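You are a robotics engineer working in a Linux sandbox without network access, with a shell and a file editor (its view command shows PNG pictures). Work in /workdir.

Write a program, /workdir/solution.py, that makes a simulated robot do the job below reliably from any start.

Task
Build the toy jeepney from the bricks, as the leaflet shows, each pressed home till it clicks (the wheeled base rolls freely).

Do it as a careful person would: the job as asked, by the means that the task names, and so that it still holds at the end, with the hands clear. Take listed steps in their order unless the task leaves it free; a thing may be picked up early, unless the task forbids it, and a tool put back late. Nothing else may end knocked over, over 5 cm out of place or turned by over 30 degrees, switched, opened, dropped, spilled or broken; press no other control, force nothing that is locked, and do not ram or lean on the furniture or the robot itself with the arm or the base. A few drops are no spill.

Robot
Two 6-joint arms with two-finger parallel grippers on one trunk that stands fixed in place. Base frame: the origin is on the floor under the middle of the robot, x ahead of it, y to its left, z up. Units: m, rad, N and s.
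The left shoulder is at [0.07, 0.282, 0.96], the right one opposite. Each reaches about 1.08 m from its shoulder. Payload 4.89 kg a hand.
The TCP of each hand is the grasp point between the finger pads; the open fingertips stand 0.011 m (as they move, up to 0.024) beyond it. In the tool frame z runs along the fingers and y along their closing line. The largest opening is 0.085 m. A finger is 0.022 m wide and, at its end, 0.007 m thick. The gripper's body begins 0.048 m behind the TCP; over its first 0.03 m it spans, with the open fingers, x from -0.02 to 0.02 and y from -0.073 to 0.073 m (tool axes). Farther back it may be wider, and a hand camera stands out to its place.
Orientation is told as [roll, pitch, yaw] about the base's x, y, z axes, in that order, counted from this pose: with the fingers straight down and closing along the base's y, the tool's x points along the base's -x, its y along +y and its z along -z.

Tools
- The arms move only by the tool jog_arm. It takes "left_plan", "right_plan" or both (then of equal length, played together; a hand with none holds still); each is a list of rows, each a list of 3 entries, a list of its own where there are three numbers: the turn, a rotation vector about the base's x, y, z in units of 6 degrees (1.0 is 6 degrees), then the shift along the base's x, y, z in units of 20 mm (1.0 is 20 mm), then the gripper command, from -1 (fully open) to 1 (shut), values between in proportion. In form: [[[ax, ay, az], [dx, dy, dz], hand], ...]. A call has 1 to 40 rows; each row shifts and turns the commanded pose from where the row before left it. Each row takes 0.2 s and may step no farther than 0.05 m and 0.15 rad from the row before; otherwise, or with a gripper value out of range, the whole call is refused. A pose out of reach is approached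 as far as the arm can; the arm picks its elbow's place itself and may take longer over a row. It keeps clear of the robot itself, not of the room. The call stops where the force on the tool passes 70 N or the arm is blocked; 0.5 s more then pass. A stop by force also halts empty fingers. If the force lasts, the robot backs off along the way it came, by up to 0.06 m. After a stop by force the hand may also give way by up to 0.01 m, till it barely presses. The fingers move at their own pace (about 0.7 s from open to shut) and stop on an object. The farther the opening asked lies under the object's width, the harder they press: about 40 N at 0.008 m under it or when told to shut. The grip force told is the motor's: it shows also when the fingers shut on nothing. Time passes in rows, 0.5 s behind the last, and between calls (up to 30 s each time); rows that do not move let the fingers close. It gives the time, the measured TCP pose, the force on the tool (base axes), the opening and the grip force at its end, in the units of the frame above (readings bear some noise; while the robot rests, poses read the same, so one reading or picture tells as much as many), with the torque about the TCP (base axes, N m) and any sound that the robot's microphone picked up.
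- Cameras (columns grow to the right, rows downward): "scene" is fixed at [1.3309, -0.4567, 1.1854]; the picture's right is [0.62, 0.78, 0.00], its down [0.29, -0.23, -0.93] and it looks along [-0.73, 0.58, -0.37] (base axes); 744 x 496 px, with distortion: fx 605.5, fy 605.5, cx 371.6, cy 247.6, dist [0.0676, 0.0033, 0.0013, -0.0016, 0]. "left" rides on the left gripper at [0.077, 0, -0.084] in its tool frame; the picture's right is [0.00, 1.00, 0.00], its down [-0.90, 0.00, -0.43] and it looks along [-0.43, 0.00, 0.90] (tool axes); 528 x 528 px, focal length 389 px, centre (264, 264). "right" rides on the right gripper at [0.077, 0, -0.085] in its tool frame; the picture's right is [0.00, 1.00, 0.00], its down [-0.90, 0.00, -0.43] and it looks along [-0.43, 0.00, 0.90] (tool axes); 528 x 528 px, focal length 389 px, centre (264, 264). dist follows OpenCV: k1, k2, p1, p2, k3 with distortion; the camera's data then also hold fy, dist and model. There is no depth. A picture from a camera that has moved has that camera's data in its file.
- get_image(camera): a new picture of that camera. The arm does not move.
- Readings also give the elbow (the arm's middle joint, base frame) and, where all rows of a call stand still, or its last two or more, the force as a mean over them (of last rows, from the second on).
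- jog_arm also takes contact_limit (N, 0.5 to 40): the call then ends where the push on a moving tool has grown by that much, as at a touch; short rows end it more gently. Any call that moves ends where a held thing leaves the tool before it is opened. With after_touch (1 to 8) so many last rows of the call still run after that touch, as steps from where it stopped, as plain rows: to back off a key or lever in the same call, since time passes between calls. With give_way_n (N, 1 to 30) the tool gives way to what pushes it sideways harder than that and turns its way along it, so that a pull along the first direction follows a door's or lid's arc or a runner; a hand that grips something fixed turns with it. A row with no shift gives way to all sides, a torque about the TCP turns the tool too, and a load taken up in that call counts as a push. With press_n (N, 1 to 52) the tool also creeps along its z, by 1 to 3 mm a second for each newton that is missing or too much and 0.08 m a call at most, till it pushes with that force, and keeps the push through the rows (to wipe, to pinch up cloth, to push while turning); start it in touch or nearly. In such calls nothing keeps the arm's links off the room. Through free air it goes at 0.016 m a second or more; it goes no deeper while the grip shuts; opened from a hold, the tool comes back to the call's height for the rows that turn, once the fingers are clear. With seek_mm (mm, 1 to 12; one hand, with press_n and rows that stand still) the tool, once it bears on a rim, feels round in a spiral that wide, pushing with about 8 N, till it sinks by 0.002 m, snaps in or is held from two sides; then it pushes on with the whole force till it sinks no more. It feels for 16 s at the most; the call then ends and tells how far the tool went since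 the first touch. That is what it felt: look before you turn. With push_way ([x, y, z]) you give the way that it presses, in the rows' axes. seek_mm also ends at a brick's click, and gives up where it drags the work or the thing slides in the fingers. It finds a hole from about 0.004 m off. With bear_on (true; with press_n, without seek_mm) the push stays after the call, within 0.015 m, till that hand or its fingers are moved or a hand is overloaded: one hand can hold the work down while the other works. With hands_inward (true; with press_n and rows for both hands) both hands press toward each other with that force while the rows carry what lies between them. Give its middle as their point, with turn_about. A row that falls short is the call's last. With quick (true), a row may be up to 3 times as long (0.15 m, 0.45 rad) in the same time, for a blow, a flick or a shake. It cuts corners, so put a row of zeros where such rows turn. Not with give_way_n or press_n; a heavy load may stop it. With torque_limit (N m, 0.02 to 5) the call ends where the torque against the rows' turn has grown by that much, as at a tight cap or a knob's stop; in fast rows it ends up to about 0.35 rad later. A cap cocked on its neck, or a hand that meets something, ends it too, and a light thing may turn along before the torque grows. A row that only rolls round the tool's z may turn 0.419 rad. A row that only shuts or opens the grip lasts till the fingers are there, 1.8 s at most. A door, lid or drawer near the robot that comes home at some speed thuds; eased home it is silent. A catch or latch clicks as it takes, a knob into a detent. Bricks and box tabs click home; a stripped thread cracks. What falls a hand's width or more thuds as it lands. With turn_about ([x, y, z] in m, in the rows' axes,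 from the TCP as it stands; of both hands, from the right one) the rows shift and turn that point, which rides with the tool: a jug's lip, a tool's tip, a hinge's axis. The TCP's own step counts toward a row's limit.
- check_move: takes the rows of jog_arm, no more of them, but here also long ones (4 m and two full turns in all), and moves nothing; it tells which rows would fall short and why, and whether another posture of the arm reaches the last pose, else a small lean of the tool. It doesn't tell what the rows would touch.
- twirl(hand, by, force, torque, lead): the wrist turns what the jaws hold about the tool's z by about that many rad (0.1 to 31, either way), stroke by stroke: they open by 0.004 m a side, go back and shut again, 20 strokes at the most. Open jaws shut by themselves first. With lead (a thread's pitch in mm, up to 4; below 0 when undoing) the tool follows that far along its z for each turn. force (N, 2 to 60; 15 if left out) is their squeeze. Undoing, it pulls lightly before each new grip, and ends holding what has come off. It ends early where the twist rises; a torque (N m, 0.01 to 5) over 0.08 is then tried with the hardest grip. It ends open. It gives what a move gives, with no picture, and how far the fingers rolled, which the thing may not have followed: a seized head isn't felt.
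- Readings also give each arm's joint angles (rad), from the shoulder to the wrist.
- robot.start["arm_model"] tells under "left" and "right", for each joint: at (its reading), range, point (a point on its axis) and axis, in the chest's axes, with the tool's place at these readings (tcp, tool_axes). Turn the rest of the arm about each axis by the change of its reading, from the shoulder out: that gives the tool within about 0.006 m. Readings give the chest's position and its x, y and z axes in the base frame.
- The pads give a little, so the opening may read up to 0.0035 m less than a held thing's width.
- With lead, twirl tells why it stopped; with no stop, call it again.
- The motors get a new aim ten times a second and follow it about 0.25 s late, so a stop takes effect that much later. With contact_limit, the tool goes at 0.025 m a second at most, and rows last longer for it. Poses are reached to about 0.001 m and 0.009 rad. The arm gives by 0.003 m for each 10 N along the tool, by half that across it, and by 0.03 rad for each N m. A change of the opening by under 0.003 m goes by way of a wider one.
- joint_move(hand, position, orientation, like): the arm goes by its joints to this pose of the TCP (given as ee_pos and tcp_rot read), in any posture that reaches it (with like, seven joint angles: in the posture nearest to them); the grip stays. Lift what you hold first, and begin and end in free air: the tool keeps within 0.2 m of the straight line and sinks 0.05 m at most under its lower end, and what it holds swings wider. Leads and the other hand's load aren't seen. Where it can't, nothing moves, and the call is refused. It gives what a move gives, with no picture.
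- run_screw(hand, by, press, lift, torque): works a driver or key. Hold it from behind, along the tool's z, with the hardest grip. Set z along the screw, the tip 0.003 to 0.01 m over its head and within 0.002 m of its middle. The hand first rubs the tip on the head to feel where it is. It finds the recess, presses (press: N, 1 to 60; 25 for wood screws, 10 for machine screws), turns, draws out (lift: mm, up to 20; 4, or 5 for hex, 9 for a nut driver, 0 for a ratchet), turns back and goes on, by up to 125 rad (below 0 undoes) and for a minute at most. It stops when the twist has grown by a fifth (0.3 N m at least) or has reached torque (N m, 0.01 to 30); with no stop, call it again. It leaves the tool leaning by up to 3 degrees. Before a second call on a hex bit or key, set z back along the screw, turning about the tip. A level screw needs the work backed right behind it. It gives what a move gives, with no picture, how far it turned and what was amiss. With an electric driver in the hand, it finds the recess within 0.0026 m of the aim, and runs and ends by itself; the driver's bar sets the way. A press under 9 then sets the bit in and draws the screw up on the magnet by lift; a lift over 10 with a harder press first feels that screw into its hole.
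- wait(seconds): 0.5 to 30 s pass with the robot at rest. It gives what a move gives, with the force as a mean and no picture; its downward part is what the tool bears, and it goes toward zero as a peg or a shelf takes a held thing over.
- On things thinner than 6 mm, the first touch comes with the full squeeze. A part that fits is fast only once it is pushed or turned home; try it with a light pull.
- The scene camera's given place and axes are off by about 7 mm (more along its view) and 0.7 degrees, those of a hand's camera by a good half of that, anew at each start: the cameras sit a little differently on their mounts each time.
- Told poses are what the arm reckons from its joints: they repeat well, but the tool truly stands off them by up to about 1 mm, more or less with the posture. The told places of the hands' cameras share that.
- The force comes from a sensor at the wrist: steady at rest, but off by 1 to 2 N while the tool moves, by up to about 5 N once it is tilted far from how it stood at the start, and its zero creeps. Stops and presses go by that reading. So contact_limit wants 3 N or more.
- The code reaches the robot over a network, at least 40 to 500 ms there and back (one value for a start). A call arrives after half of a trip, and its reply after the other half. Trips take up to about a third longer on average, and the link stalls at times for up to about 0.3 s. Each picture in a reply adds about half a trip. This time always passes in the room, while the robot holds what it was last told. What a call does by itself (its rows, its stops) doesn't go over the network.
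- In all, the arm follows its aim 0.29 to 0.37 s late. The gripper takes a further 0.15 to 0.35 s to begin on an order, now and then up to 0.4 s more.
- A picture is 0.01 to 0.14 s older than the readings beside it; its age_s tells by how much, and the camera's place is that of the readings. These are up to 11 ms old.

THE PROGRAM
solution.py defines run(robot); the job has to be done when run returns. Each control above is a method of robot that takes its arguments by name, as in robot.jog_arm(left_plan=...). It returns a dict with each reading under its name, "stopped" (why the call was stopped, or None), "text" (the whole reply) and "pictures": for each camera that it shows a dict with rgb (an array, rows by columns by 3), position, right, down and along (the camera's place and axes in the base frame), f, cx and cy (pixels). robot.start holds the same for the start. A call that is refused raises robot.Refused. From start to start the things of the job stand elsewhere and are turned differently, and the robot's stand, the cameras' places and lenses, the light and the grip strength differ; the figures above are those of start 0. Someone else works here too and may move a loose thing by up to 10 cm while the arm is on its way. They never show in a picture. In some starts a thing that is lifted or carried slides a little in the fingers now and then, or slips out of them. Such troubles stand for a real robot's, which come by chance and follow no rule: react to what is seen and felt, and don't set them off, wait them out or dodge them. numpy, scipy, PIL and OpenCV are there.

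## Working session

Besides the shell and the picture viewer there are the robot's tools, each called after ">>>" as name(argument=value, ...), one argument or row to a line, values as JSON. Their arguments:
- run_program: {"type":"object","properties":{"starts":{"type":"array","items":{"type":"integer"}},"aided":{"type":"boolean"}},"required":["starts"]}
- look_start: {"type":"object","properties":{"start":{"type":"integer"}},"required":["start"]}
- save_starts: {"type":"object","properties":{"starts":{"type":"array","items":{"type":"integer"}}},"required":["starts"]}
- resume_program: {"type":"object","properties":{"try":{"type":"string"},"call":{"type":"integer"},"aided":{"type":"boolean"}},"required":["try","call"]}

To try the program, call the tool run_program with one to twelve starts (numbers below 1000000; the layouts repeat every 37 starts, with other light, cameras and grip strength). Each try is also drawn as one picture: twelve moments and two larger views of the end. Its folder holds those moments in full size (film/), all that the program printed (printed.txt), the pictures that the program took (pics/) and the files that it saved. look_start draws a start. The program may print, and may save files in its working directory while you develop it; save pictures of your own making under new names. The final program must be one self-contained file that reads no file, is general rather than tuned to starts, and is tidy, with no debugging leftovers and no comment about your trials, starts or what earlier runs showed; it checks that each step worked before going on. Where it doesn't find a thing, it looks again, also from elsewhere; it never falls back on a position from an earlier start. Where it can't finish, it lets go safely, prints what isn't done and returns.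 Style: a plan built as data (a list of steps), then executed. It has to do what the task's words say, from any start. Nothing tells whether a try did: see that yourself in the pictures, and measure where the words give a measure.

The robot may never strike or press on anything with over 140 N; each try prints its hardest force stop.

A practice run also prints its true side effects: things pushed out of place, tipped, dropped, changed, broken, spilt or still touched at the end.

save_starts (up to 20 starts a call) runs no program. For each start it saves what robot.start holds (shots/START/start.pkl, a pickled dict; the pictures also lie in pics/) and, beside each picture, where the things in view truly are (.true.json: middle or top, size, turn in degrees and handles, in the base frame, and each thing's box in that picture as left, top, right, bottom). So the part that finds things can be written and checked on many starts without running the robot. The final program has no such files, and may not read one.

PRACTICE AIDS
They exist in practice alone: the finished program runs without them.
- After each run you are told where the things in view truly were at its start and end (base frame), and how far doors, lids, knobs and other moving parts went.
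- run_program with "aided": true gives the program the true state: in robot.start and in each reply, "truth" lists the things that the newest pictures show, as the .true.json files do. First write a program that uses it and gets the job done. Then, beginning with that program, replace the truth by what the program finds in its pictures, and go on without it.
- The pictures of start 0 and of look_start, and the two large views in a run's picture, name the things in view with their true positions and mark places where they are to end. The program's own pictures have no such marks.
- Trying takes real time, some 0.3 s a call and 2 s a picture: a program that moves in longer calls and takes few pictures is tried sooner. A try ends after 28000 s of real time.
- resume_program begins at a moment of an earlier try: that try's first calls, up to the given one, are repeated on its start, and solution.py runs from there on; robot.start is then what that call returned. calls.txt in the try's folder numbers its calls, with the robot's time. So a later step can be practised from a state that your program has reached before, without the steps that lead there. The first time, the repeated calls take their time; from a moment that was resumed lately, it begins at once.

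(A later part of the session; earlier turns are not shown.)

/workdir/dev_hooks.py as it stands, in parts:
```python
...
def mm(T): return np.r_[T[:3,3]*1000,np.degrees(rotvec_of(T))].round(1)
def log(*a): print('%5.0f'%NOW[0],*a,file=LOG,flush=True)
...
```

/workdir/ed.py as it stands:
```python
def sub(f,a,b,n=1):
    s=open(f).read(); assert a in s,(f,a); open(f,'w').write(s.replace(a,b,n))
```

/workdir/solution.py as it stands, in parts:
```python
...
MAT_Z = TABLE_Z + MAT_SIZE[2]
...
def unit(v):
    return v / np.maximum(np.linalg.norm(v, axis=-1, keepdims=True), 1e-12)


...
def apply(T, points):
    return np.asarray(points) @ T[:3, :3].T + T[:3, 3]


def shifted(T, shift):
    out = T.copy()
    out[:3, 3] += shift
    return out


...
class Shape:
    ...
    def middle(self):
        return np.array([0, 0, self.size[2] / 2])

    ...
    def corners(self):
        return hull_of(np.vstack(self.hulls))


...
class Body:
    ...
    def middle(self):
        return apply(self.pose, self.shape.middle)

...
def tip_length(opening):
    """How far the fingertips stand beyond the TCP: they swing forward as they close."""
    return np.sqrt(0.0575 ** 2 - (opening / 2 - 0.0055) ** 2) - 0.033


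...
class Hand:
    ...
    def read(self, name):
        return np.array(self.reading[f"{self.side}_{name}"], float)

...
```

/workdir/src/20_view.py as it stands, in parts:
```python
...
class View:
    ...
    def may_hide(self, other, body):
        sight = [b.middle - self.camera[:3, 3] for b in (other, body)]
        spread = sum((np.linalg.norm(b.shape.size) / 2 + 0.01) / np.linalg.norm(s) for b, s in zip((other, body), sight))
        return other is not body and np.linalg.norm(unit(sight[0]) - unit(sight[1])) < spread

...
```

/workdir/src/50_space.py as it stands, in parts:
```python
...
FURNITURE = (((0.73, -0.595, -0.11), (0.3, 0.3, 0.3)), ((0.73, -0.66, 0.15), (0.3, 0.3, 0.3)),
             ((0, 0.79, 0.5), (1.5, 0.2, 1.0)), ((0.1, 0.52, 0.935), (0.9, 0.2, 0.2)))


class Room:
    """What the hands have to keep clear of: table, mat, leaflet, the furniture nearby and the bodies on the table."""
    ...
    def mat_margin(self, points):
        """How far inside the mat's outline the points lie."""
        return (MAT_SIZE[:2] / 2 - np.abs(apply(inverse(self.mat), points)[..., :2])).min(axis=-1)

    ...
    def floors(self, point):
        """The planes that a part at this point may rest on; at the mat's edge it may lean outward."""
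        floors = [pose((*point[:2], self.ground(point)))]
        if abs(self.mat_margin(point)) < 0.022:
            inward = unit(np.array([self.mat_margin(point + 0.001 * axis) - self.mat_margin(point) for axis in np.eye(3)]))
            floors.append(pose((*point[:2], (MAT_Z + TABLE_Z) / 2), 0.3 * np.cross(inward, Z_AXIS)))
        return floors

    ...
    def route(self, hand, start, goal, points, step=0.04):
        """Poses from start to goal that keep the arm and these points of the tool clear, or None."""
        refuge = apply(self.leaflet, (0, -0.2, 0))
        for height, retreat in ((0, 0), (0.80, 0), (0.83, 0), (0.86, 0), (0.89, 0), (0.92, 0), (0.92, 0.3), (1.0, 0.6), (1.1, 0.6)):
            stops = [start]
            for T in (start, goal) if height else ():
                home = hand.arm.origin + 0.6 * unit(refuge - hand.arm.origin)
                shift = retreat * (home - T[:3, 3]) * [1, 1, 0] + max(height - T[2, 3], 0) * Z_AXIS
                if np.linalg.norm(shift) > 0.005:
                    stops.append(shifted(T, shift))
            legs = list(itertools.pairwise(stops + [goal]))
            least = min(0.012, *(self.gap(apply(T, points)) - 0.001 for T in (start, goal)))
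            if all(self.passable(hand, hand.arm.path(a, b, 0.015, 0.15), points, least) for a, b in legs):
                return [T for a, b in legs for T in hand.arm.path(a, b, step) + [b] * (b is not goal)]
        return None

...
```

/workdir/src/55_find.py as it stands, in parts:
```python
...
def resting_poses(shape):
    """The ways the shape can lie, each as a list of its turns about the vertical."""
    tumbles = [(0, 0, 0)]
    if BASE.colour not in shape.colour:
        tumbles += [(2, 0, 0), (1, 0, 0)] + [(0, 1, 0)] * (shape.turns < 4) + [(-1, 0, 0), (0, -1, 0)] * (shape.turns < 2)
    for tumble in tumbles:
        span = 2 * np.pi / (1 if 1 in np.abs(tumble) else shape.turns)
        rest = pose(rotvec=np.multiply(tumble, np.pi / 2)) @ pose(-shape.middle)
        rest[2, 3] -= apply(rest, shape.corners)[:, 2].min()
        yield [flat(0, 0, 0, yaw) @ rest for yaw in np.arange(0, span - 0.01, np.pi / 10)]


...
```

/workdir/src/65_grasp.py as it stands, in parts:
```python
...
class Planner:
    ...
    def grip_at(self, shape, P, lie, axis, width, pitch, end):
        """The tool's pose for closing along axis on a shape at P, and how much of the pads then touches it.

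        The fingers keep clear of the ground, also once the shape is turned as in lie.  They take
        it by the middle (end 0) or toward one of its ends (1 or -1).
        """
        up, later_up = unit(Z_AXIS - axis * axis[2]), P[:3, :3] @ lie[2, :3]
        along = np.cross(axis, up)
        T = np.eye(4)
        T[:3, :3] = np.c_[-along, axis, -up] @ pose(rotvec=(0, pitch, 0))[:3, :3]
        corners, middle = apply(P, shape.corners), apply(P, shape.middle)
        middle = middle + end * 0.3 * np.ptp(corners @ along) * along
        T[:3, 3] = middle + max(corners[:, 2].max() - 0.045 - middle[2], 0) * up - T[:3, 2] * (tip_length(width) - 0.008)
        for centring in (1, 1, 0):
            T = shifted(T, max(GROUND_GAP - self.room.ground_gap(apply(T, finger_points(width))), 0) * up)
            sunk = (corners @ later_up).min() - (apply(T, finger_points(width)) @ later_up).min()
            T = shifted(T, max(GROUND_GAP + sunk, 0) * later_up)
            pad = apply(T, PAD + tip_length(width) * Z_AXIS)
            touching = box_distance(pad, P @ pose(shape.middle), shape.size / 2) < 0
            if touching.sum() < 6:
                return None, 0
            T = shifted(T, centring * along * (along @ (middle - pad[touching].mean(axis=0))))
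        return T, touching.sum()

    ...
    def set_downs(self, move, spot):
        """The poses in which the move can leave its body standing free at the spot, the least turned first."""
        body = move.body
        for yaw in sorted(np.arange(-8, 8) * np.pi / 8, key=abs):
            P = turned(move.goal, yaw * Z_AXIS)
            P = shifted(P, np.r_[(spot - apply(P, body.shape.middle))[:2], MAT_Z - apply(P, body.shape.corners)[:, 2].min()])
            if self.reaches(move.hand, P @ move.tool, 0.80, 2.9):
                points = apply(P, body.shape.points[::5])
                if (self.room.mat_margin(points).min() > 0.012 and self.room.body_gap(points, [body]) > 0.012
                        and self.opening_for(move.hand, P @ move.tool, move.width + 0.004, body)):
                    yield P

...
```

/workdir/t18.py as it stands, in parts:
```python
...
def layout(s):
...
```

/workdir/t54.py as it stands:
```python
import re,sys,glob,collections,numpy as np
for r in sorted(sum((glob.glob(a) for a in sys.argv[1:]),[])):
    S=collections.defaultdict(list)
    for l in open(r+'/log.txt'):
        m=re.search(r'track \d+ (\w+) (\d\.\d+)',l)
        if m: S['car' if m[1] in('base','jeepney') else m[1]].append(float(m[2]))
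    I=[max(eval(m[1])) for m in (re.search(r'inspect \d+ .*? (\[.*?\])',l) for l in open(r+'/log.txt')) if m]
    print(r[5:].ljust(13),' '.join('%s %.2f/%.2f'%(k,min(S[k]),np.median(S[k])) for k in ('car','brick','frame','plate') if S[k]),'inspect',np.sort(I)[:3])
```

```bash
cd /workdir && python3 - <<'E'
from ed import sub
sub('src/20_view.py','''        spread = sum((np.linalg.norm(b.shape.size) / 2 + 0.01) / np.linalg.norm(s) for b, s in zip((other, body), sight))
''','''        radii = [np.linalg.norm(b.shape.size) / 2 + 0.01 for b in (other, body)]
        spread = np.sum(radii / np.linalg.norm(sight, axis=1))
''')
sub('src/50_space.py','''            inward = unit(np.array([self.mat_margin(point + 0.001 * axis) - self.mat_margin(point) for axis in np.eye(3)]))
''','''            inward = unit(self.mat_margin(point + 0.001 * np.eye(3)) - self.mat_margin(point))
''')
sub('src/50_space.py','''        for height, retreat in ((0, 0), (0.80, 0), (0.83, 0), (0.86, 0), (0.89, 0), (0.92, 0), (0.92, 0.3), (1.0, 0.6), (1.1, 0.6)):
''','''        for height, retreat in DETOURS:
''')
sub('src/50_space.py','''             ((0, 0.79, 0.5), (1.5, 0.2, 1.0)), ((0.1, 0.52, 0.935), (0.9, 0.2, 0.2)))
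''','''             ((0, 0.79, 0.5), (1.5, 0.2, 1.0)), ((0.1, 0.52, 0.935), (0.9, 0.2, 0.2)))
# The ways tried for a move: at what height (0: straight), and how far drawn back from the leaflet.
DETOURS = ((0, 0), (0.80, 0), (0.83, 0), (0.86, 0), (0.89, 0), (0.92, 0), (0.92, 0.3), (1.0, 0.6), (1.1, 0.6))
''')
sub('src/55_find.py','''        tumbles += [(2, 0, 0), (1, 0, 0)] + [(0, 1, 0)] * (shape.turns < 4) + [(-1, 0, 0), (0, -1, 0)] * (shape.turns < 2)
''','''        tumbles += [(2, 0, 0), (1, 0, 0)]
        tumbles += [(0, 1, 0)] * (shape.turns < 4) + [(-1, 0, 0), (0, -1, 0)] * (shape.turns < 2)
''')
sub('src/65_grasp.py','''        T[:3, 3] = middle + max(corners[:, 2].max() - 0.045 - middle[2], 0) * up - T[:3, 2] * (tip_length(width) - 0.008)
''','''        raised = max(corners[:, 2].max() - 0.045 - middle[2], 0)
        T[:3, 3] = middle + raised * up - T[:3, 2] * (tip_length(width) - 0.008)
''')
sub('src/65_grasp.py','''            P = shifted(P, np.r_[(spot - apply(P, body.shape.middle))[:2], MAT_Z - apply(P, body.shape.corners)[:, 2].min()])
''','''            bottom = apply(P, body.shape.corners)[:, 2].min()
            P = shifted(P, np.r_[(spot - apply(P, body.shape.middle))[:2], MAT_Z - bottom])
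''')
E
./build.sh final; awk 'length>120' solution.py; python3 lint.py; ./build.sh dev; python3 t18.py 10 2>&1 | tail -3 | cut -c1-300; python3 - <<'E'
exec(open('/workdir/t18.py').read().split('if len(sys.argv)')[0])
mat,lf,B=layout(10); room=Room(mat,lf)
p=apply(mat,(0.1,-0.155,0.02)); print([mm(f) for f in room.floors(p)])
E
cat > rep.sh <<'E'
#!/bin/bash
cd /workdir; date
for r in runs/$1*; do echo "== $r clicks $(grep -o click $r/log.txt | wc -l) pops $(grep -o 'pop' $r/log.txt | wc -l) relays $(grep ' move ' $r/log.txt | grep -vc direct)"; ./brief.sh $r 150 | grep -vE "^[0-9]+ S[0-9]+:( \[.\])?$|calibrated|found \[\]|^$| move |survey 15| final "; done; python3 t54.py "runs/$1*"
E
chmod +x rep.sh
```

```text
2127 solution.py
undefined set()
2184 solution.py
10 l l (blue two-by-fou r 32>32 0s) l l l l l (white window r 25>25 0s) l l l l l l l
[array([ 783.31, -109.4 ,  729.  ,    0.  ,    0.  ,    0.  ]), array([ 783.31, -109.4 ,  724.5 ,   17.19,   -0.04,    0.  ])]
```

>>> run_program(
  starts=[111,112,113,114,115,120,122,123],
  aided=true,
)

```text
start 111: the program ran to its end; ended at 1115 s after 587 calls; force stops 0; side effects: none; picture: runs/033_start111/film.png
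truly, at the start (base frame, m): dark grey wheeled base middle [0.624, 0.081, 0.747], turned 71.0 degrees; red two-by-four brick middle [0.731, 0.01, 0.741], turned 92.0 degrees; red two-by-four brick middle [0.878, 0.062, 0.741], turned -94.0 degrees; blue two-by-four brick middle [0.699, 0.265, 0.741], turned -92.0 degrees; green two-by-two brick middle [0.519, 0.217, 0.741], turned -17.0 degrees; yellow round brick middle [0.749, 0.234, 0.741], turned -106.0 degrees; yellow round brick middle [1.042, 0.145, 0.732], turned 131.0 degrees; green two-by-two sloped brick middle [0.322, 0.073, 0.732], turned 105.0 degrees; white one-by-four window frame middle [0.913, 0.185, 0.75], turned 175.0 degrees; white one-by-four window frame middle [0.397, 0.0, 0.75], turned 13.0 degrees; white one-by-four window frame middle [0.423, 0.296, 0.75], turned -179.0 degrees; yellow two-by-six building plate middle [0.489, 0.064, 0.734], turned -5.0 degrees; yellow two-by-six building plate middle [0.738, 0.16, 0.734], turned 106.0 degrees; orange two-by-two brick middle [0.583, 0.227, 0.741], turned 90.0 degrees; red one-by-two brick middle [0.447, 0.258, 0.741], turned 108.0 degrees; jeepney leaflet middle [0.664, 0.431, 0.853], turned 2.0 degrees
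truly, at the end (base frame, m): dark grey wheeled base middle [0.624, 0.074, 0.747], turned 71.0 degrees; red two-by-four brick middle [0.629, 0.039, 0.773], turned 71.0 degrees; red two-by-four brick middle [0.598, 0.05, 0.773], turned -109.0 degrees; blue two-by-four brick middle [0.629, 0.09, 0.773], turned 161.0 degrees; yellow round brick middle [0.62, 0.135, 0.773], turned 135.0 degrees; white one-by-four window frame middle [0.632, 0.097, 0.802], turned -20.0 degrees; white one-by-four window frame middle [0.636, 0.036, 0.802], turned 71.0 degrees; white one-by-four window frame middle [0.591, 0.052, 0.802], turned 71.0 degrees; yellow two-by-six building plate middle [0.634, 0.054, 0.824], turned 71.0 degrees; yellow two-by-six building plate middle [0.604, 0.065, 0.824], turned 71.0 degrees; orange two-by-two brick middle [0.614, 0.044, 0.837], turned 160.0 degrees; red one-by-two brick middle [0.632, 0.097, 0.837], turned -20.0 degrees; jeepney leaflet middle [0.664, 0.431, 0.853], turned 2.0 degrees
truly, parts that move: toy wheel turns from 0 (shut) to 360 (open) degrees: -0 at the start, -23.9 to -0 on the way, -22.4 at the end
The jeepney is built.
done 14 cpu 89

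start 112: the program ran to its end; ended at 1138 s after 688 calls; force stops 0; side effects: none; picture: runs/033_start112/film.png
truly, at the start (base frame, m): dark grey wheeled base middle [0.567, 0.134, 0.747], turned 180.0 degrees; red two-by-four brick middle [1.03, -0.02, 0.732], turned 51.0 degrees; red two-by-four brick middle [0.924, 0.035, 0.741], turned -55.0 degrees; blue two-by-four brick middle [0.809, 0.038, 0.741], turned 1.0 degrees; green two-by-two brick middle [0.799, 0.125, 0.741], turned -17.0 degrees; yellow round brick middle [0.872, 0.111, 0.741], turned 38.0 degrees; yellow round brick middle [0.752, 0.008, 0.741], turned -31.0 degrees; green two-by-two sloped brick middle [0.42, 0.107, 0.741], turned -73.0 degrees; white one-by-four window frame middle [0.862, -0.108, 0.75], turned -74.0 degrees; white one-by-four window frame middle [0.402, 0.197, 0.75], turned 118.0 degrees; white one-by-four window frame middle [0.452, 0.002, 0.75], turned 175.0 degrees; yellow two-by-six building plate middle [0.685, 0.155, 0.734], turned -115.0 degrees; yellow two-by-six building plate middle [0.637, -0.093, 0.734], turned -115.0 degrees; orange two-by-two brick middle [0.303, -0.013, 0.732], turned -111.0 degrees; red one-by-two brick middle [0.713, 0.02, 0.741], turned 76.0 degrees; jeepney leaflet middle [0.684, 0.345, 0.853], turned 0.0 degrees
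truly, at the end (base frame, m): dark grey wheeled base middle [0.593, 0.134, 0.747], turned -179.0 degrees; red two-by-four brick middle [0.56, 0.15, 0.773], turned 1.0 degrees; red two-by-four brick middle [0.561, 0.118, 0.773], turned -179.0 degrees; blue two-by-four brick middle [0.609, 0.134, 0.773], turned 91.0 degrees; green two-by-two brick middle [0.641, 0.135, 0.773], turned 1.0 degrees; yellow round brick middle [0.648, 0.159, 0.773], turned -26.0 degrees; yellow round brick middle [0.649, 0.111, 0.773], turned 41.0 degrees; green two-by-two sloped brick middle [0.641, 0.135, 0.792], turned 1.0 degrees; white one-by-four window frame middle [0.617, 0.134, 0.802], turned -89.0 degrees; white one-by-four window frame middle [0.56, 0.158, 0.802], turned 1.0 degrees; white one-by-four window frame middle [0.561, 0.11, 0.802], turned -179.0 degrees; yellow two-by-six building plate middle [0.577, 0.118, 0.824], turned -179.0 degrees; yellow two-by-six building plate middle [0.576, 0.15, 0.824], turned 1.0 degrees; orange two-by-two brick middle [0.561, 0.134, 0.837], turned -90.0 degrees; red one-by-two brick middle [0.617, 0.134, 0.837], turned 91.0 degrees; jeepney leaflet middle [0.684, 0.345, 0.853], turned 0.0 degrees
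truly, parts that move: toy wheel turns from 0 (shut) to 360 (open) degrees: 0 at the start, -106.5 to 0 on the way, -94.6 at the end; toy wheel turns from 0 (shut) to 360 (open) degrees: 0 at the start, 0 to 0 on the way, 0 at the end; toy wheel turns from 0 (shut) to 360 (open) degrees: 0 at the start, 0 to 0 on the way, 0 at the end; toy wheel turns from 0 (shut) to 360 (open) degrees: 0 at the start, 0 to 0 on the way, 0 at the end; toy wheel turns from 0 (shut) to 360 (open) degrees: 0 at the start, 0 to 0 on the way, 0 at the end; toy wheel turns from 0 (shut) to 360 (open) degrees: -3.7 at the start, -3.7 to -3.7 on the way, -3.7 at the end; toy wheel turns from 0 (shut) to 360 (open) degrees: -6.1 at the start, -6.1 to -6 on the way, -6 at the end; toy wheel turns from 0 (shut) to 360 (open) degrees: -10.5 at the start, -10.5 to -10.4 on the way, -10.4 at the end
The jeepney is built.
done 14 cpu 146

start 113: the program ran to its end; ended at 1257 s after 567 calls; force stops 0; side effects: none; picture: runs/033_start113/film.png
truly, at the start (base frame, m): dark grey wheeled base middle [0.708, 0.118, 0.747], turned 135.0 degrees; red two-by-four brick middle [0.73, -0.06, 0.741], turned 62.0 degrees; red two-by-four brick middle [0.845, -0.279, 0.741], turned -27.0 degrees; blue two-by-four brick middle [0.874, -0.115, 0.741], turned 97.0 degrees; green two-by-two brick middle [0.646, 0.224, 0.741], turned 97.0 degrees; yellow round brick middle [0.725, -0.158, 0.741], turned 78.0 degrees; yellow round brick middle [0.616, -0.115, 0.741], turned -71.0 degrees; green two-by-two sloped brick middle [0.568, 0.068, 0.741], turned -106.0 degrees; white one-by-four window frame middle [0.68, -0.131, 0.75], turned -154.0 degrees; white one-by-four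 window frame middle [0.549, 0.236, 0.75], turned 32.0 degrees; white one-by-four window frame middle [0.48, 0.097, 0.75], turned -151.0 degrees; yellow two-by-six building plate middle [0.449, 0.224, 0.725], turned -142.0 degrees; yellow two-by-six building plate middle [0.64, -0.001, 0.734], turned 117.0 degrees; orange two-by-two brick middle [0.622, 0.285, 0.741], turned -137.0 degrees; red one-by-two brick middle [0.579, 0.201, 0.741], turned 99.0 degrees; toy wheel middle [0.645, 0.124, 0.743], turned to 0.0 degrees (shut 0.0, open 360.0)
truly, at the end (base frame, m): dark grey wheeled base middle [0.718, 0.11, 0.747], turned 134.0 degrees; red two-by-four brick middle [0.752, 0.098, 0.773], turned 134.0 degrees; red two-by-four brick middle [0.729, 0.076, 0.773], turned -46.0 degrees; blue two-by-four brick middle [0.707, 0.122, 0.773], turned 44.0 degrees; green two-by-two brick middle [0.684, 0.145, 0.773], turned 44.0 degrees; yellow round brick middle [0.661, 0.134, 0.773], turned 164.0 degrees; yellow round brick middle [0.696, 0.167, 0.773], turned -169.0 degrees; green two-by-two sloped brick middle [0.684, 0.145, 0.792], turned 134.0 degrees; white one-by-four window frame middle [0.723, 0.071, 0.802], turned 134.0 degrees; white one-by-four window frame middle [0.757, 0.104, 0.801], turned 134.0 degrees; white one-by-four window frame middle [0.701, 0.128, 0.801], turned 44.0 degrees; yellow two-by-six building plate middle [0.717, 0.088, 0.824], turned -46.0 degrees; yellow two-by-six building plate middle [0.741, 0.11, 0.824], turned -46.0 degrees; orange two-by-two brick middle [0.74, 0.088, 0.837], turned 134.0 degrees; red one-by-two brick middle [0.701, 0.128, 0.837], turned 44.0 degrees
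truly, parts that move: toy wheel turns from 0 (shut) to 360 (open) degrees: 0 at the start, -51.4 to 0.6 on the way, -40.1 at the end
The jeepney is built.
done 14 cpu 287

start 114: the program ran to its end; ended at 1605 s after 772 calls; force stops 0; side effects: none; picture: runs/033_start114/film.png
truly, at the start (base frame, m): dark grey wheeled base middle [0.618, 0.085, 0.747], turned -103.0 degrees; red two-by-four brick middle [1.038, -0.071, 0.732], turned -12.0 degrees; red two-by-four brick middle [0.967, -0.039, 0.741], turned 95.0 degrees; blue two-by-four brick middle [0.736, 0.044, 0.741], turned 154.0 degrees; green two-by-two brick middle [0.374, 0.168, 0.741], turned 75.0 degrees; yellow round brick middle [0.764, 0.119, 0.741], turned 89.0 degrees; yellow round brick middle [0.67, -0.015, 0.741], turned 26.0 degrees; green two-by-two sloped brick middle [0.596, -0.048, 0.741], turned 121.0 degrees; white one-by-four window frame middle [0.876, 0.075, 0.75], turned -18.0 degrees; white one-by-four window frame middle [0.312, -0.057, 0.741], turned -75.0 degrees; white one-by-four window frame middle [0.448, 0.124, 0.75], turned 65.0 degrees; yellow two-by-six building plate middle [0.317, 0.041, 0.73], turned 129.0 degrees; yellow two-by-six building plate middle [0.696, -0.101, 0.734], turned 29.0 degrees; orange two-by-two brick middle [0.607, -0.124, 0.737], turned -12.0 degrees; red one-by-two brick middle [0.519, 0.198, 0.741], turned 20.0 degrees; jeepney leaflet middle [0.675, 0.327, 0.853], turned 2.0 degrees
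truly, at the end (base frame, m): dark grey wheeled base middle [0.618, 0.083, 0.747], turned -104.0 degrees; red two-by-four brick middle [0.595, 0.056, 0.773], turned 76.0 degrees; red two-by-four brick middle [0.626, 0.048, 0.773], turned 76.0 degrees; blue two-by-four brick middle [0.622, 0.098, 0.773], turned -14.0 degrees; yellow round brick middle [0.608, 0.143, 0.773], turned 28.0 degrees; green two-by-two sloped brick middle [0.63, 0.13, 0.792], turned 76.0 degrees; white one-by-four window frame middle [0.624, 0.106, 0.802], turned -14.0 degrees; white one-by-four window frame middle [0.587, 0.058, 0.802], turned -104.0 degrees; white one-by-four window frame middle [0.634, 0.046, 0.802], turned 76.0 degrees; yellow two-by-six building plate middle [0.317, 0.041, 0.73], turned 129.0 degrees; yellow two-by-six building plate middle [0.746, 0.003, 0.745], turned -122.0 degrees; orange two-by-two brick middle [0.604, -0.052, 0.741], turned -56.0 degrees; red one-by-two brick middle [0.519, 0.198, 0.741], turned 20.0 degrees; jeepney leaflet middle [0.675, 0.327, 0.853], turned 2.0 degrees
truly, parts that move: toy wheel turns from 0 (shut) to 360 (open) degrees: 0 at the start, -9.4 to 18.4 on the way, 18.4 at the end
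Stopped: the yellow two-by-six plate does not get to its place. Not done: yellow two-by-six plate, yellow two-by-six plate, orange two-by-two brick, red one-by-two brick
done 10 cpu 205

start 115: the program ran to its end; ended at 1011 s after 595 calls; force stops 0; side effects: none; picture: runs/033_start115/film.png
truly, at the start (base frame, m): dark grey wheeled base middle [0.688, 0.103, 0.747], turned 165.0 degrees; red two-by-four brick middle [1.014, -0.005, 0.732], turned 145.0 degrees; red two-by-four brick middle [0.886, 0.069, 0.741], turned 123.0 degrees; blue two-by-four brick middle [0.636, -0.037, 0.741], turned -178.0 degrees; green two-by-two brick middle [0.418, 0.115, 0.741], turned 106.0 degrees; yellow round brick middle [0.603, 0.015, 0.741], turned 138.0 degrees; yellow round brick middle [0.756, -0.077, 0.732], turned 40.0 degrees; green two-by-two sloped brick middle [0.567, 0.22, 0.741], turned 169.0 degrees; white one-by-four window frame middle [0.806, 0.108, 0.75], turned -49.0 degrees; white one-by-four window frame middle [0.717, -0.025, 0.75], turned 145.0 degrees; white one-by-four window frame middle [0.334, -0.079, 0.741], turned 173.0 degrees; yellow two-by-six building plate middle [0.684, 0.218, 0.734], turned -9.0 degrees; yellow two-by-six building plate middle [0.506, -0.018, 0.734], turned 130.0 degrees; orange two-by-two brick middle [0.567, 0.104, 0.741], turned -66.0 degrees; red one-by-two brick middle [0.552, 0.167, 0.741], turned 94.0 degrees; jeepney leaflet middle [0.684, 0.381, 0.853], turned -2.0 degrees
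truly, at the end (base frame, m): dark grey wheeled base middle [0.709, 0.095, 0.747], turned 163.0 degrees; red two-by-four brick middle [0.735, 0.071, 0.773], turned -17.0 degrees; red two-by-four brick middle [0.745, 0.101, 0.773], turned 163.0 degrees; blue two-by-four brick middle [0.694, 0.1, 0.773], turned -107.0 degrees; green two-by-two brick middle [0.664, 0.11, 0.773], turned 73.0 degrees; yellow round brick middle [0.663, 0.135, 0.773], turned 53.0 degrees; yellow round brick middle [0.649, 0.089, 0.773], turned 34.0 degrees; green two-by-two sloped brick middle [0.664, 0.11, 0.792], turned 163.0 degrees; white one-by-four window frame middle [0.733, 0.063, 0.802], turned 163.0 degrees; white one-by-four window frame middle [0.686, 0.103, 0.802], turned -107.0 degrees; yellow two-by-six building plate middle [0.729, 0.106, 0.824], turned -17.0 degrees; yellow two-by-six building plate middle [0.72, 0.075, 0.824], turned 163.0 degrees; orange two-by-two brick middle [0.74, 0.086, 0.837], turned -107.0 degrees; red one-by-two brick middle [0.686, 0.102, 0.837], turned 73.0 degrees; jeepney leaflet middle [0.684, 0.381, 0.853], turned -2.0 degrees
truly, parts that move: toy wheel turns from 0 (shut) to 360 (open) degrees: -0 at the start, -100.6 to -0 on the way, -80.2 at the end
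The jeepney is built.
done 14 cpu 106

start 120: the program ran to its end; ended at 933 s after 575 calls; force stops 0; side effects: none; picture: runs/033_start120/film.png
truly, at the start (base frame, m): dark grey wheeled base middle [0.57, 0.198, 0.747], turned 178.0 degrees; red two-by-four brick middle [0.856, -0.054, 0.741], turned -117.0 degrees; red two-by-four brick middle [0.908, 0.174, 0.741], turned -4.0 degrees; blue two-by-four brick middle [0.785, 0.223, 0.741], turned -72.0 degrees; green two-by-two brick middle [0.871, 0.057, 0.741], turned -67.0 degrees; yellow round brick middle [0.845, 0.008, 0.741], turned -167.0 degrees; yellow round brick middle [0.981, -0.01, 0.741], turned -14.0 degrees; green two-by-two sloped brick middle [0.478, -0.054, 0.741], turned 107.0 degrees; white one-by-four window frame middle [0.777, 0.082, 0.75], turned 87.0 degrees; white one-by-four window frame middle [0.364, 0.239, 0.741], turned 56.0 degrees; white one-by-four window frame middle [0.724, 0.03, 0.75], turned 128.0 degrees; yellow two-by-six building plate middle [0.375, -0.016, 0.731], turned 46.0 degrees; yellow two-by-six building plate middle [0.661, -0.056, 0.734], turned -6.0 degrees; orange two-by-two brick middle [0.398, 0.083, 0.739], turned -35.0 degrees; red one-by-two brick middle [0.452, 0.228, 0.741], turned 4.0 degrees; jeepney leaflet middle [0.722, 0.376, 0.853], turned -1.0 degrees
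truly, at the end (base frame, m): dark grey wheeled base middle [0.646, 0.141, 0.747], turned 178.0 degrees; red two-by-four brick middle [0.615, 0.158, 0.773], turned 178.0 degrees; red two-by-four brick middle [0.613, 0.126, 0.773], turned -2.0 degrees; blue two-by-four brick middle [0.662, 0.14, 0.773], turned -92.0 degrees; green two-by-two brick middle [0.694, 0.139, 0.773], turned -92.0 degrees; yellow round brick middle [0.701, 0.115, 0.773], turned -50.0 degrees; yellow round brick middle [0.703, 0.163, 0.773], turned -71.0 degrees; green two-by-two sloped brick middle [0.694, 0.139, 0.792], turned -2.0 degrees; white one-by-four window frame middle [0.67, 0.14, 0.802], turned 88.0 degrees; white one-by-four window frame middle [0.613, 0.118, 0.802], turned -2.0 degrees; white one-by-four window frame middle [0.615, 0.166, 0.802], turned -2.0 degrees; yellow two-by-six building plate middle [0.63, 0.158, 0.824], turned -2.0 degrees; yellow two-by-six building plate middle [0.629, 0.126, 0.824], turned -2.0 degrees; orange two-by-two brick middle [0.614, 0.142, 0.837], turned -93.0 degrees; red one-by-two brick middle [0.67, 0.14, 0.837], turned 87.0 degrees
truly, parts that move: toy wheel turns from 0 (shut) to 360 (open) degrees: 0 at the start, -117.9 to 0.5 on the way, -117.9 at the end; toy wheel turns from 0 (shut) to 360 (open) degrees: 0 at the start, 0 to 0 on the way, 0 at the end; toy wheel turns from 0 (shut) to 360 (open) degrees: 0 at the start, 0 to 0 on the way, 0 at the end; toy wheel turns from 0 (shut) to 360 (open) degrees: 0 at the start, 0 to 0 on the way, 0 at the end; toy wheel turns from 0 (shut) to 360 (open) degrees: -0 at the start, -0 to -0 on the way, -0 at the end; toy wheel turns from 0 (shut) to 360 (open) degrees: -8.2 at the start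, -9.1 to -8.2 on the way, -9.1 at the end; toy wheel turns from 0 (shut) to 360 (open) degrees: -6.2 at the start, -6.2 to -6.2 on the way, -6.2 at the end; toy wheel turns from 0 (shut) to 360 (open) degrees: -8.4 at the start, -8.5 to -8.4 on the way, -8.5 at the end
The jeepney is built.
done 14 cpu 99

start 122: the program ran to its end; ended at 1318 s after 574 calls; force stops 0; side effects: none; picture: runs/033_start122/film.png
truly, at the start (base frame, m): dark grey wheeled base middle [0.579, 0.168, 0.747], turned -180.0 degrees; red two-by-four brick middle [0.973, 0.011, 0.738], turned -55.0 degrees; red two-by-four brick middle [0.647, -0.075, 0.737], turned 0.0 degrees; blue two-by-four brick middle [0.626, 0.054, 0.741], turned -59.0 degrees; green two-by-two brick middle [0.708, 0.025, 0.741], turned 156.0 degrees; yellow round brick middle [0.886, 0.072, 0.741], turned 135.0 degrees; yellow round brick middle [0.834, 0.015, 0.741], turned 109.0 degrees; green two-by-two sloped brick middle [0.556, -0.078, 0.737], turned 72.0 degrees; white one-by-four window frame middle [0.733, 0.111, 0.75], turned 126.0 degrees; white one-by-four window frame middle [0.782, -0.049, 0.75], turned -71.0 degrees; white one-by-four window frame middle [0.386, 0.042, 0.75], turned -4.0 degrees; yellow two-by-six building plate middle [0.326, 0.168, 0.731], turned 88.0 degrees; yellow two-by-six building plate middle [0.421, 0.188, 0.734], turned 179.0 degrees; orange two-by-two brick middle [0.551, -0.014, 0.741], turned -165.0 degrees; red one-by-two brick middle [0.292, 0.049, 0.732], turned 58.0 degrees; jeepney leaflet middle [0.667, 0.378, 0.853], turned -1.0 degrees
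truly, at the end (base frame, m): dark grey wheeled base middle [0.604, 0.168, 0.747], turned -179.0 degrees; red two-by-four brick middle [0.571, 0.184, 0.773], turned -179.0 degrees; red two-by-four brick middle [0.572, 0.152, 0.773], turned 1.0 degrees; blue two-by-four brick middle [0.62, 0.169, 0.773], turned 91.0 degrees; green two-by-two brick middle [0.652, 0.169, 0.773], turned -89.0 degrees; yellow round brick middle [0.659, 0.193, 0.773], turned 58.0 degrees; yellow round brick middle [0.66, 0.145, 0.773], turned -141.0 degrees; green two-by-two sloped brick middle [0.652, 0.169, 0.792], turned 1.0 degrees; white one-by-four window frame middle [0.572, 0.144, 0.802], turned 1.0 degrees; white one-by-four window frame middle [0.628, 0.169, 0.802], turned -89.0 degrees; white one-by-four window frame middle [0.571, 0.192, 0.801], turned 1.0 degrees; yellow two-by-six building plate middle [0.587, 0.184, 0.824], turned -179.0 degrees; yellow two-by-six building plate middle [0.588, 0.152, 0.824], turned -179.0 degrees; orange two-by-two brick middle [0.572, 0.168, 0.837], turned -89.0 degrees; red one-by-two brick middle [0.627, 0.169, 0.837], turned 91.0 degrees; jeepney leaflet middle [0.667, 0.378, 0.853], turned -1.0 degrees
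truly, parts that move: toy wheel turns from 0 (shut) to 360 (open) degrees: 0 at the start, -99.5 to 0 on the way, -99.4 at the end
The jeepney is built.
done 14 cpu 264

start 123: the program ran to its end; ended at 940 s after 518 calls; force stops 0; side effects: none; picture: runs/033_start123/film.png
truly, at the start (base frame, m): dark grey wheeled base middle [0.79, 0.074, 0.747], turned -41.0 degrees; red two-by-four brick middle [0.767, -0.167, 0.741], turned 134.0 degrees; red two-by-four brick middle [0.957, -0.296, 0.732], turned 87.0 degrees; blue two-by-four brick middle [0.764, -0.25, 0.741], turned -88.0 degrees; green two-by-two brick middle [0.748, -0.055, 0.741], turned 6.0 degrees; yellow round brick middle [0.557, -0.075, 0.741], turned -71.0 degrees; yellow round brick middle [0.678, -0.076, 0.741], turned 92.0 degrees; green two-by-two sloped brick middle [0.571, 0.278, 0.741], turned -97.0 degrees; white one-by-four window frame middle [0.877, -0.171, 0.75], turned 14.0 degrees; white one-by-four window frame middle [0.476, 0.122, 0.75], turned 50.0 degrees; white one-by-four window frame middle [0.569, 0.17, 0.75], turned -146.0 degrees; yellow two-by-six building plate middle [0.47, 0.251, 0.725], turned -139.0 degrees; yellow two-by-six building plate middle [0.631, -0.125, 0.734], turned 145.0 degrees; orange two-by-two brick middle [0.583, 0.096, 0.741], turned -38.0 degrees; red one-by-two brick middle [0.389, 0.133, 0.732], turned 44.0 degrees; toy wheel middle [0.727, 0.076, 0.743], turned to -0.0 degrees (shut 0.0, open 360.0)
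truly, at the end (base frame, m): dark grey wheeled base middle [0.716, 0.047, 0.747], turned -41.0 degrees; red two-by-four brick middle [0.751, 0.038, 0.773], turned 139.0 degrees; red two-by-four brick middle [0.73, 0.014, 0.773], turned 139.0 degrees; blue two-by-four brick middle [0.704, 0.058, 0.773], turned -131.0 degrees; green two-by-two brick middle [0.68, 0.079, 0.773], turned 49.0 degrees; yellow round brick middle [0.69, 0.102, 0.773], turned -159.0 degrees; yellow round brick middle [0.658, 0.066, 0.773], turned 173.0 degrees; green two-by-two sloped brick middle [0.68, 0.079, 0.792], turned 139.0 degrees; white one-by-four window frame middle [0.725, 0.008, 0.802], turned 139.0 degrees; white one-by-four window frame middle [0.698, 0.063, 0.801], turned -131.0 degrees; white one-by-four window frame middle [0.756, 0.044, 0.801], turned 139.0 degrees; yellow two-by-six building plate middle [0.718, 0.025, 0.824], turned 139.0 degrees; yellow two-by-six building plate middle [0.739, 0.049, 0.824], turned 139.0 degrees; orange two-by-two brick middle [0.74, 0.026, 0.837], turned -41.0 degrees; red one-by-two brick middle [0.698, 0.063, 0.837], turned -131.0 degrees
truly, parts that move: toy wheel turns from 0 (shut) to 360 (open) degrees: -0 at the start, -1.3 to 64.7 on the way, 64.7 at the end
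The jeepney is built.
done 14 cpu 90
```

```bash
cd /workdir && ./rep.sh 033; awk '/STEP 10/{p=1} p' runs/033_start114/log.txt | grep -E "inspect|move|TROUBLE|set down|width|>|seek" | cut -c1-150 | head -60
```

```text
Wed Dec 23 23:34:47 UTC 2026
== runs/033_start111 clicks 14 pops 0 relays 2
     104 found [('white window frame', 0.85, [0.399, -0.005, 0.744])]
     261 > stopped in row 8 (left hand): the held thing left the tool; the commanded pose is now the measured one w 0.0
     261 TROUBLE the blue four slipped
     271 seek blue four [0.7 0.2 0.8]
     287 found [('blue four', 1.77, [0.694, 0.252, 0.739])] [l]
     361 > stopped in row 8 (left hand): the held thing left the tool; the commanded pose is now the measured one w 0.0
     361 TROUBLE the green two slipped
     371 seek green two [0.6 0.2 0.8]
     387 found [('green two', 1.71, [0.539, 0.202, 0.739])] [l]
== runs/033_start112 clicks 14 pops 0 relays 4
     81 found [('yellow six plate', 0.89, [0.803, 0.271, 0.768])]
     492 TROUBLE the yellow round is no longer where it was
     512 seek yellow round [0.8 0. 0.7]
     522 found [('yellow round', 1.61, [0.827, -0.021, 0.739])] [r]
== runs/033_start113 clicks 14 pops 0 relays 2
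     872 > heard: thud | stopped in row 13 (left hand): the held thing left the tool; the commanded pose is now the measured one w 0.0
     872 TROUBLE the yellow six plate slipped
     882 seek yellow six plate [0.6 0.1 0.9]
     899 found [('yellow six plate', 1.55, [0.605, 0.144, 0.736])]
== runs/033_start114 clicks 10 pops 0 relays 18
     92 found [('white window frame', 0.99, [0.313, -0.061, 0.743]), ('white window frame', 0.94, [0.602, 0.069, 0.748])]
     762 > stopped in row 4 (left hand): the held thing left the tool; the commanded pose is now the measured one w 0.0
     762 TROUBLE the yellow six plate slipped
     771 seek yellow six plate [ 0.7 -0.1 0.8]
     792 found [('yellow six plate', 1.78, [0.697, -0.102, 0.736])]
     852 TROUBLE the yellow six plate is not seen in the fingers
     917 TROUBLE the yellow six plate is not seen in the fingers
     1010 TROUBLE the yellow six plate is not seen in the fingers
     1073 TROUBLE the yellow six plate is not seen in the fingers
     1136 TROUBLE the yellow six plate is not seen in the fingers
     1199 TROUBLE the yellow six plate is not seen in the fingers
     1262 TROUBLE the yellow six plate is not seen in the fingers
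     1354 TROUBLE the yellow six plate is not seen in the fingers
     1417 TROUBLE the yellow six plate is not seen in the fingers
     1527 seek yellow six plate [ 0.7 -0. 0.8]
     1539 found [('yellow six plate', 1.75, [0.747, 0.002, 0.745])]
== runs/033_start115 clicks 14 pops 0 relays 2
     88 found [('white window frame', 0.84, [0.484, 0.411, 0.739])]
     127 survey 14 bodies; min score 1.35 [array([ 5.2, -1. , 1.2, 0.6, 0. , 0.4]), array([ 1.7, 0.2, -7.3, 0. , 0.1, -0.2])]
     382 TROUBLE the fingers did not close on the yellow round
     402 seek yellow round [0.6 0. 0.7]
     412 found [('yellow round', 1.62, [0.543, 0.033, 0.739])] [l]
     626 seek white window frame None
     651 found [('white window frame', 1.01, [0.319, -0.079, 0.741]), ('white window frame', 1.22, [0.498, 0.436, 0.728]), ('white window frame', 1.01, [0
== runs/033_start120 clicks 14 pops 0 relays 3
== runs/033_start122 clicks 14 pops 0 relays 2
     96 found [('yellow round', 1.34, [0.833, 0.015, 0.739]), ('white window frame', 1.33, [0.732, 0.111, 0.748]), ('white window frame', 1.22, [0.781, -0
     502 > stopped in row 8 (left hand): the held thing left the tool; the commanded pose is now the measured one w 0.0
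     502 TROUBLE the yellow round slipped
     512 seek yellow round [0.8 0.1 0.8]
     527 found [('yellow round', 1.34, [0.815, 0.029, 0.739])] [l]
== runs/033_start123 clicks 14 pops 0 relays 2
033_start111  car 0.73/0.77 brick 0.63/0.78 frame 0.65/0.74 plate 0.75/0.79 inspect [1.51 1.56 1.56]
033_start112  car 0.63/0.75 brick 0.03/0.77 frame 0.56/0.62 plate 0.71/0.78 inspect [0.04 0.69 1.42]
033_start113  car 0.63/0.67 brick 0.56/0.70 frame 0.47/0.61 plate 0.66/0.71 inspect [1.53 1.55 1.56]
033_start114  car 0.75/0.81 brick 0.68/0.80 frame 0.67/0.74 plate 0.16/0.38 inspect [0.34 0.55 1.54]
033_start115  car 0.73/0.77 brick 0.67/0.80 frame 0.53/0.70 plate 0.76/0.78 inspect [0.07 0.65 0.9 ]
033_start120  car 0.67/0.80 brick 0.64/0.79 frame 0.61/0.72 plate 0.79/0.81 inspect [1.39 1.42 1.65]
033_start122  car 0.56/0.69 brick 0.58/0.68 frame 0.45/0.57 plate 0.66/0.70 inspect [0.85 1.37 1.38]
033_start123  car 0.74/0.79 brick 0.69/0.80 frame 0.59/0.70 plate 0.76/0.81 inspect [1.59 1.61 1.64]
  739 inspect 122 yellow two-by-six plate [1.82, 1.82] err [-0.6  0.5  0.5] tilt 0
  739 move yellow two-by-six plate left direct tool tilt 0
  757     > stopped in row 14 (left hand): touch w 29.5
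  758   width 25.6 of 25.2 35.1
  762     > stopped in row 4 (left hand): the held thing left the tool; the commanded pose is now the measured one w 0.0
  762 TROUBLE the yellow two-by-six plate slipped
  771 inspect 126 jeepney [1.73, 1.73] err [0.2 0.1 0.2] tilt 0
  771 seek yellow two-by-six plate [ 0.7 -0.1  0.8]
  800 inspect 131 yellow two-by-six plate [1.9, 1.9] err [-0.8  0.3 -0.2] tilt 180
  806 inspect 133 yellow two-by-six plate [1.87, 1.87] err [-0.9  0.3 -0. ] tilt 180
  806 move yellow two-by-six plate right [ 725.5  -33.7  776.8 -105.2   36.5  105.2] tool tilt 44
  818   width 31.7 of 31.5 35.6
  828     > stopped in row 12 (right hand): touch w 31.7
  828   set down [-0.1  0.6 -0.1 -0.3  0.2 -0.3]
  839 inspect 138 yellow two-by-six plate [1.69, 0.9] err [-0.7  1.3 -0.2] tilt 90
  839 move yellow two-by-six plate right [ 725.5  -33.7  776.7 -105.    36.8  105. ] tool tilt 0
  851   width 10.4 of 10.4 35.9
  852 TROUBLE the yellow two-by-six plate is not seen in the fingers
  862     > stopped in row 13 (right hand): touch w 10.4
  862   set down [-0.8 -0.5 -0.3  0.1 -0.3 -0.3]
  881 inspect 143 jeepney [1.74, 1.74] err [ 0.2 -0.   0. ] tilt 0
  902 inspect 145 yellow two-by-six plate [1.72, 0.89] err [-1.6  0.7 -0.1] tilt 90
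  902 move yellow two-by-six plate right [ 725.6  -33.7  776.8 -105.9   35.6  105.9] tool tilt 0
  915   width 10.4 of 10.4 35.6
  917 TROUBLE the yellow two-by-six plate is not seen in the fingers
  926     > stopped in row 13 (right hand): touch w 10.4
  926   set down [0.2 0.4 0.2 0.1 0.1 0. ]
  944 inspect 150 jeepney [1.74, 1.74] err [0.3 0.  0.1] tilt 0
  965 inspect 152 yellow two-by-six plate [1.73, 0.99] err [-1.6  0.7 -0.1] tilt 90
  965 move yellow two-by-six plate right [ 725.6  -33.7  776.7 -106.1   35.3  106.1] tool tilt 0
  978   width 10.4 of 10.4 35.7
  986     > stopped in row 13 (right hand): touch w 10.4
  986   set down [ 0.  -0.2 -0.1 -0.2 -0.1  0.1]
  996 inspect 157 yellow two-by-six plate [1.71, 1.27] err [-1.3  1.1 -0.2] tilt 90
  996 move yellow two-by-six plate right [ 725.6  -33.6  776.7 -106.4   35.   106.4] tool tilt 0
 1008   width 10.4 of 10.4 36.2
 1010 TROUBLE the yellow two-by-six plate is not seen in the fingers
 1019     > stopped in row 13 (right hand): touch w 10.4
 1019   set down [-0.3 -0.1  0.4 -0.2  0.2  0.1]
 1038 inspect 162 jeepney [1.74, 1.74] err [0.3 0.1 0.3] tilt 0
 1059 inspect 164 yellow two-by-six plate [1.72, 0.94] err [-0.8  0.6 -0. ] tilt 90
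 1059 move yellow two-by-six plate right [ 725.6  -33.6  776.7 -106.6   34.7  106.6] tool tilt 0
 1072   width 10.4 of 10.4 35.1
 1073 TROUBLE the yellow two-by-six plate is not seen in the fingers
 1083     > stopped in row 13 (right hand): touch w 10.4
 1083   set down [-0.   0.   0.3  0.  -0.2  0.1]
 1101 inspect 169 jeepney [1.75, 1.75] err [0.  0.1 0.2] tilt 0
 1121 inspect 171 yellow two-by-six plate [1.73, 0.97] err [-1.5  0.6 -0.3] tilt 90
 1121 move yellow two-by-six plate right [ 725.6  -33.6  776.8 -106.8   34.5  106.8] tool tilt 0
 1134   width 10.4 of 10.4 35.8
 1136 TROUBLE the yellow two-by-six plate is not seen in the fingers
 1145     > stopped in row 14 (right hand): touch w 10.4
 1145   set down [ 0.1 -0.1  0.2  0.1  0.2 -0.3]
 1164 inspect 176 jeepney [1.74, 1.74] err [ 0.1  0.1 -0.1] tilt 0
 1185 inspect 178 yellow two-by-six plate [1.72, 1.09] err [-1.3  0.8 -0.1] tilt 90
 1185 move yellow two-by-six plate right [ 725.6  -33.6  776.8 -107.5   33.5  107.5] tool tilt 0
 1198   width 10.4 of 10.4 35.8
 1199 TROUBLE the yellow two-by-six plate is not seen in the fingers
 1209     > stopped in row 13 (right hand): touch w 10.4
 1209   set down [-0.5  0.   0.4 -0.  -0.1  0.3]
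```

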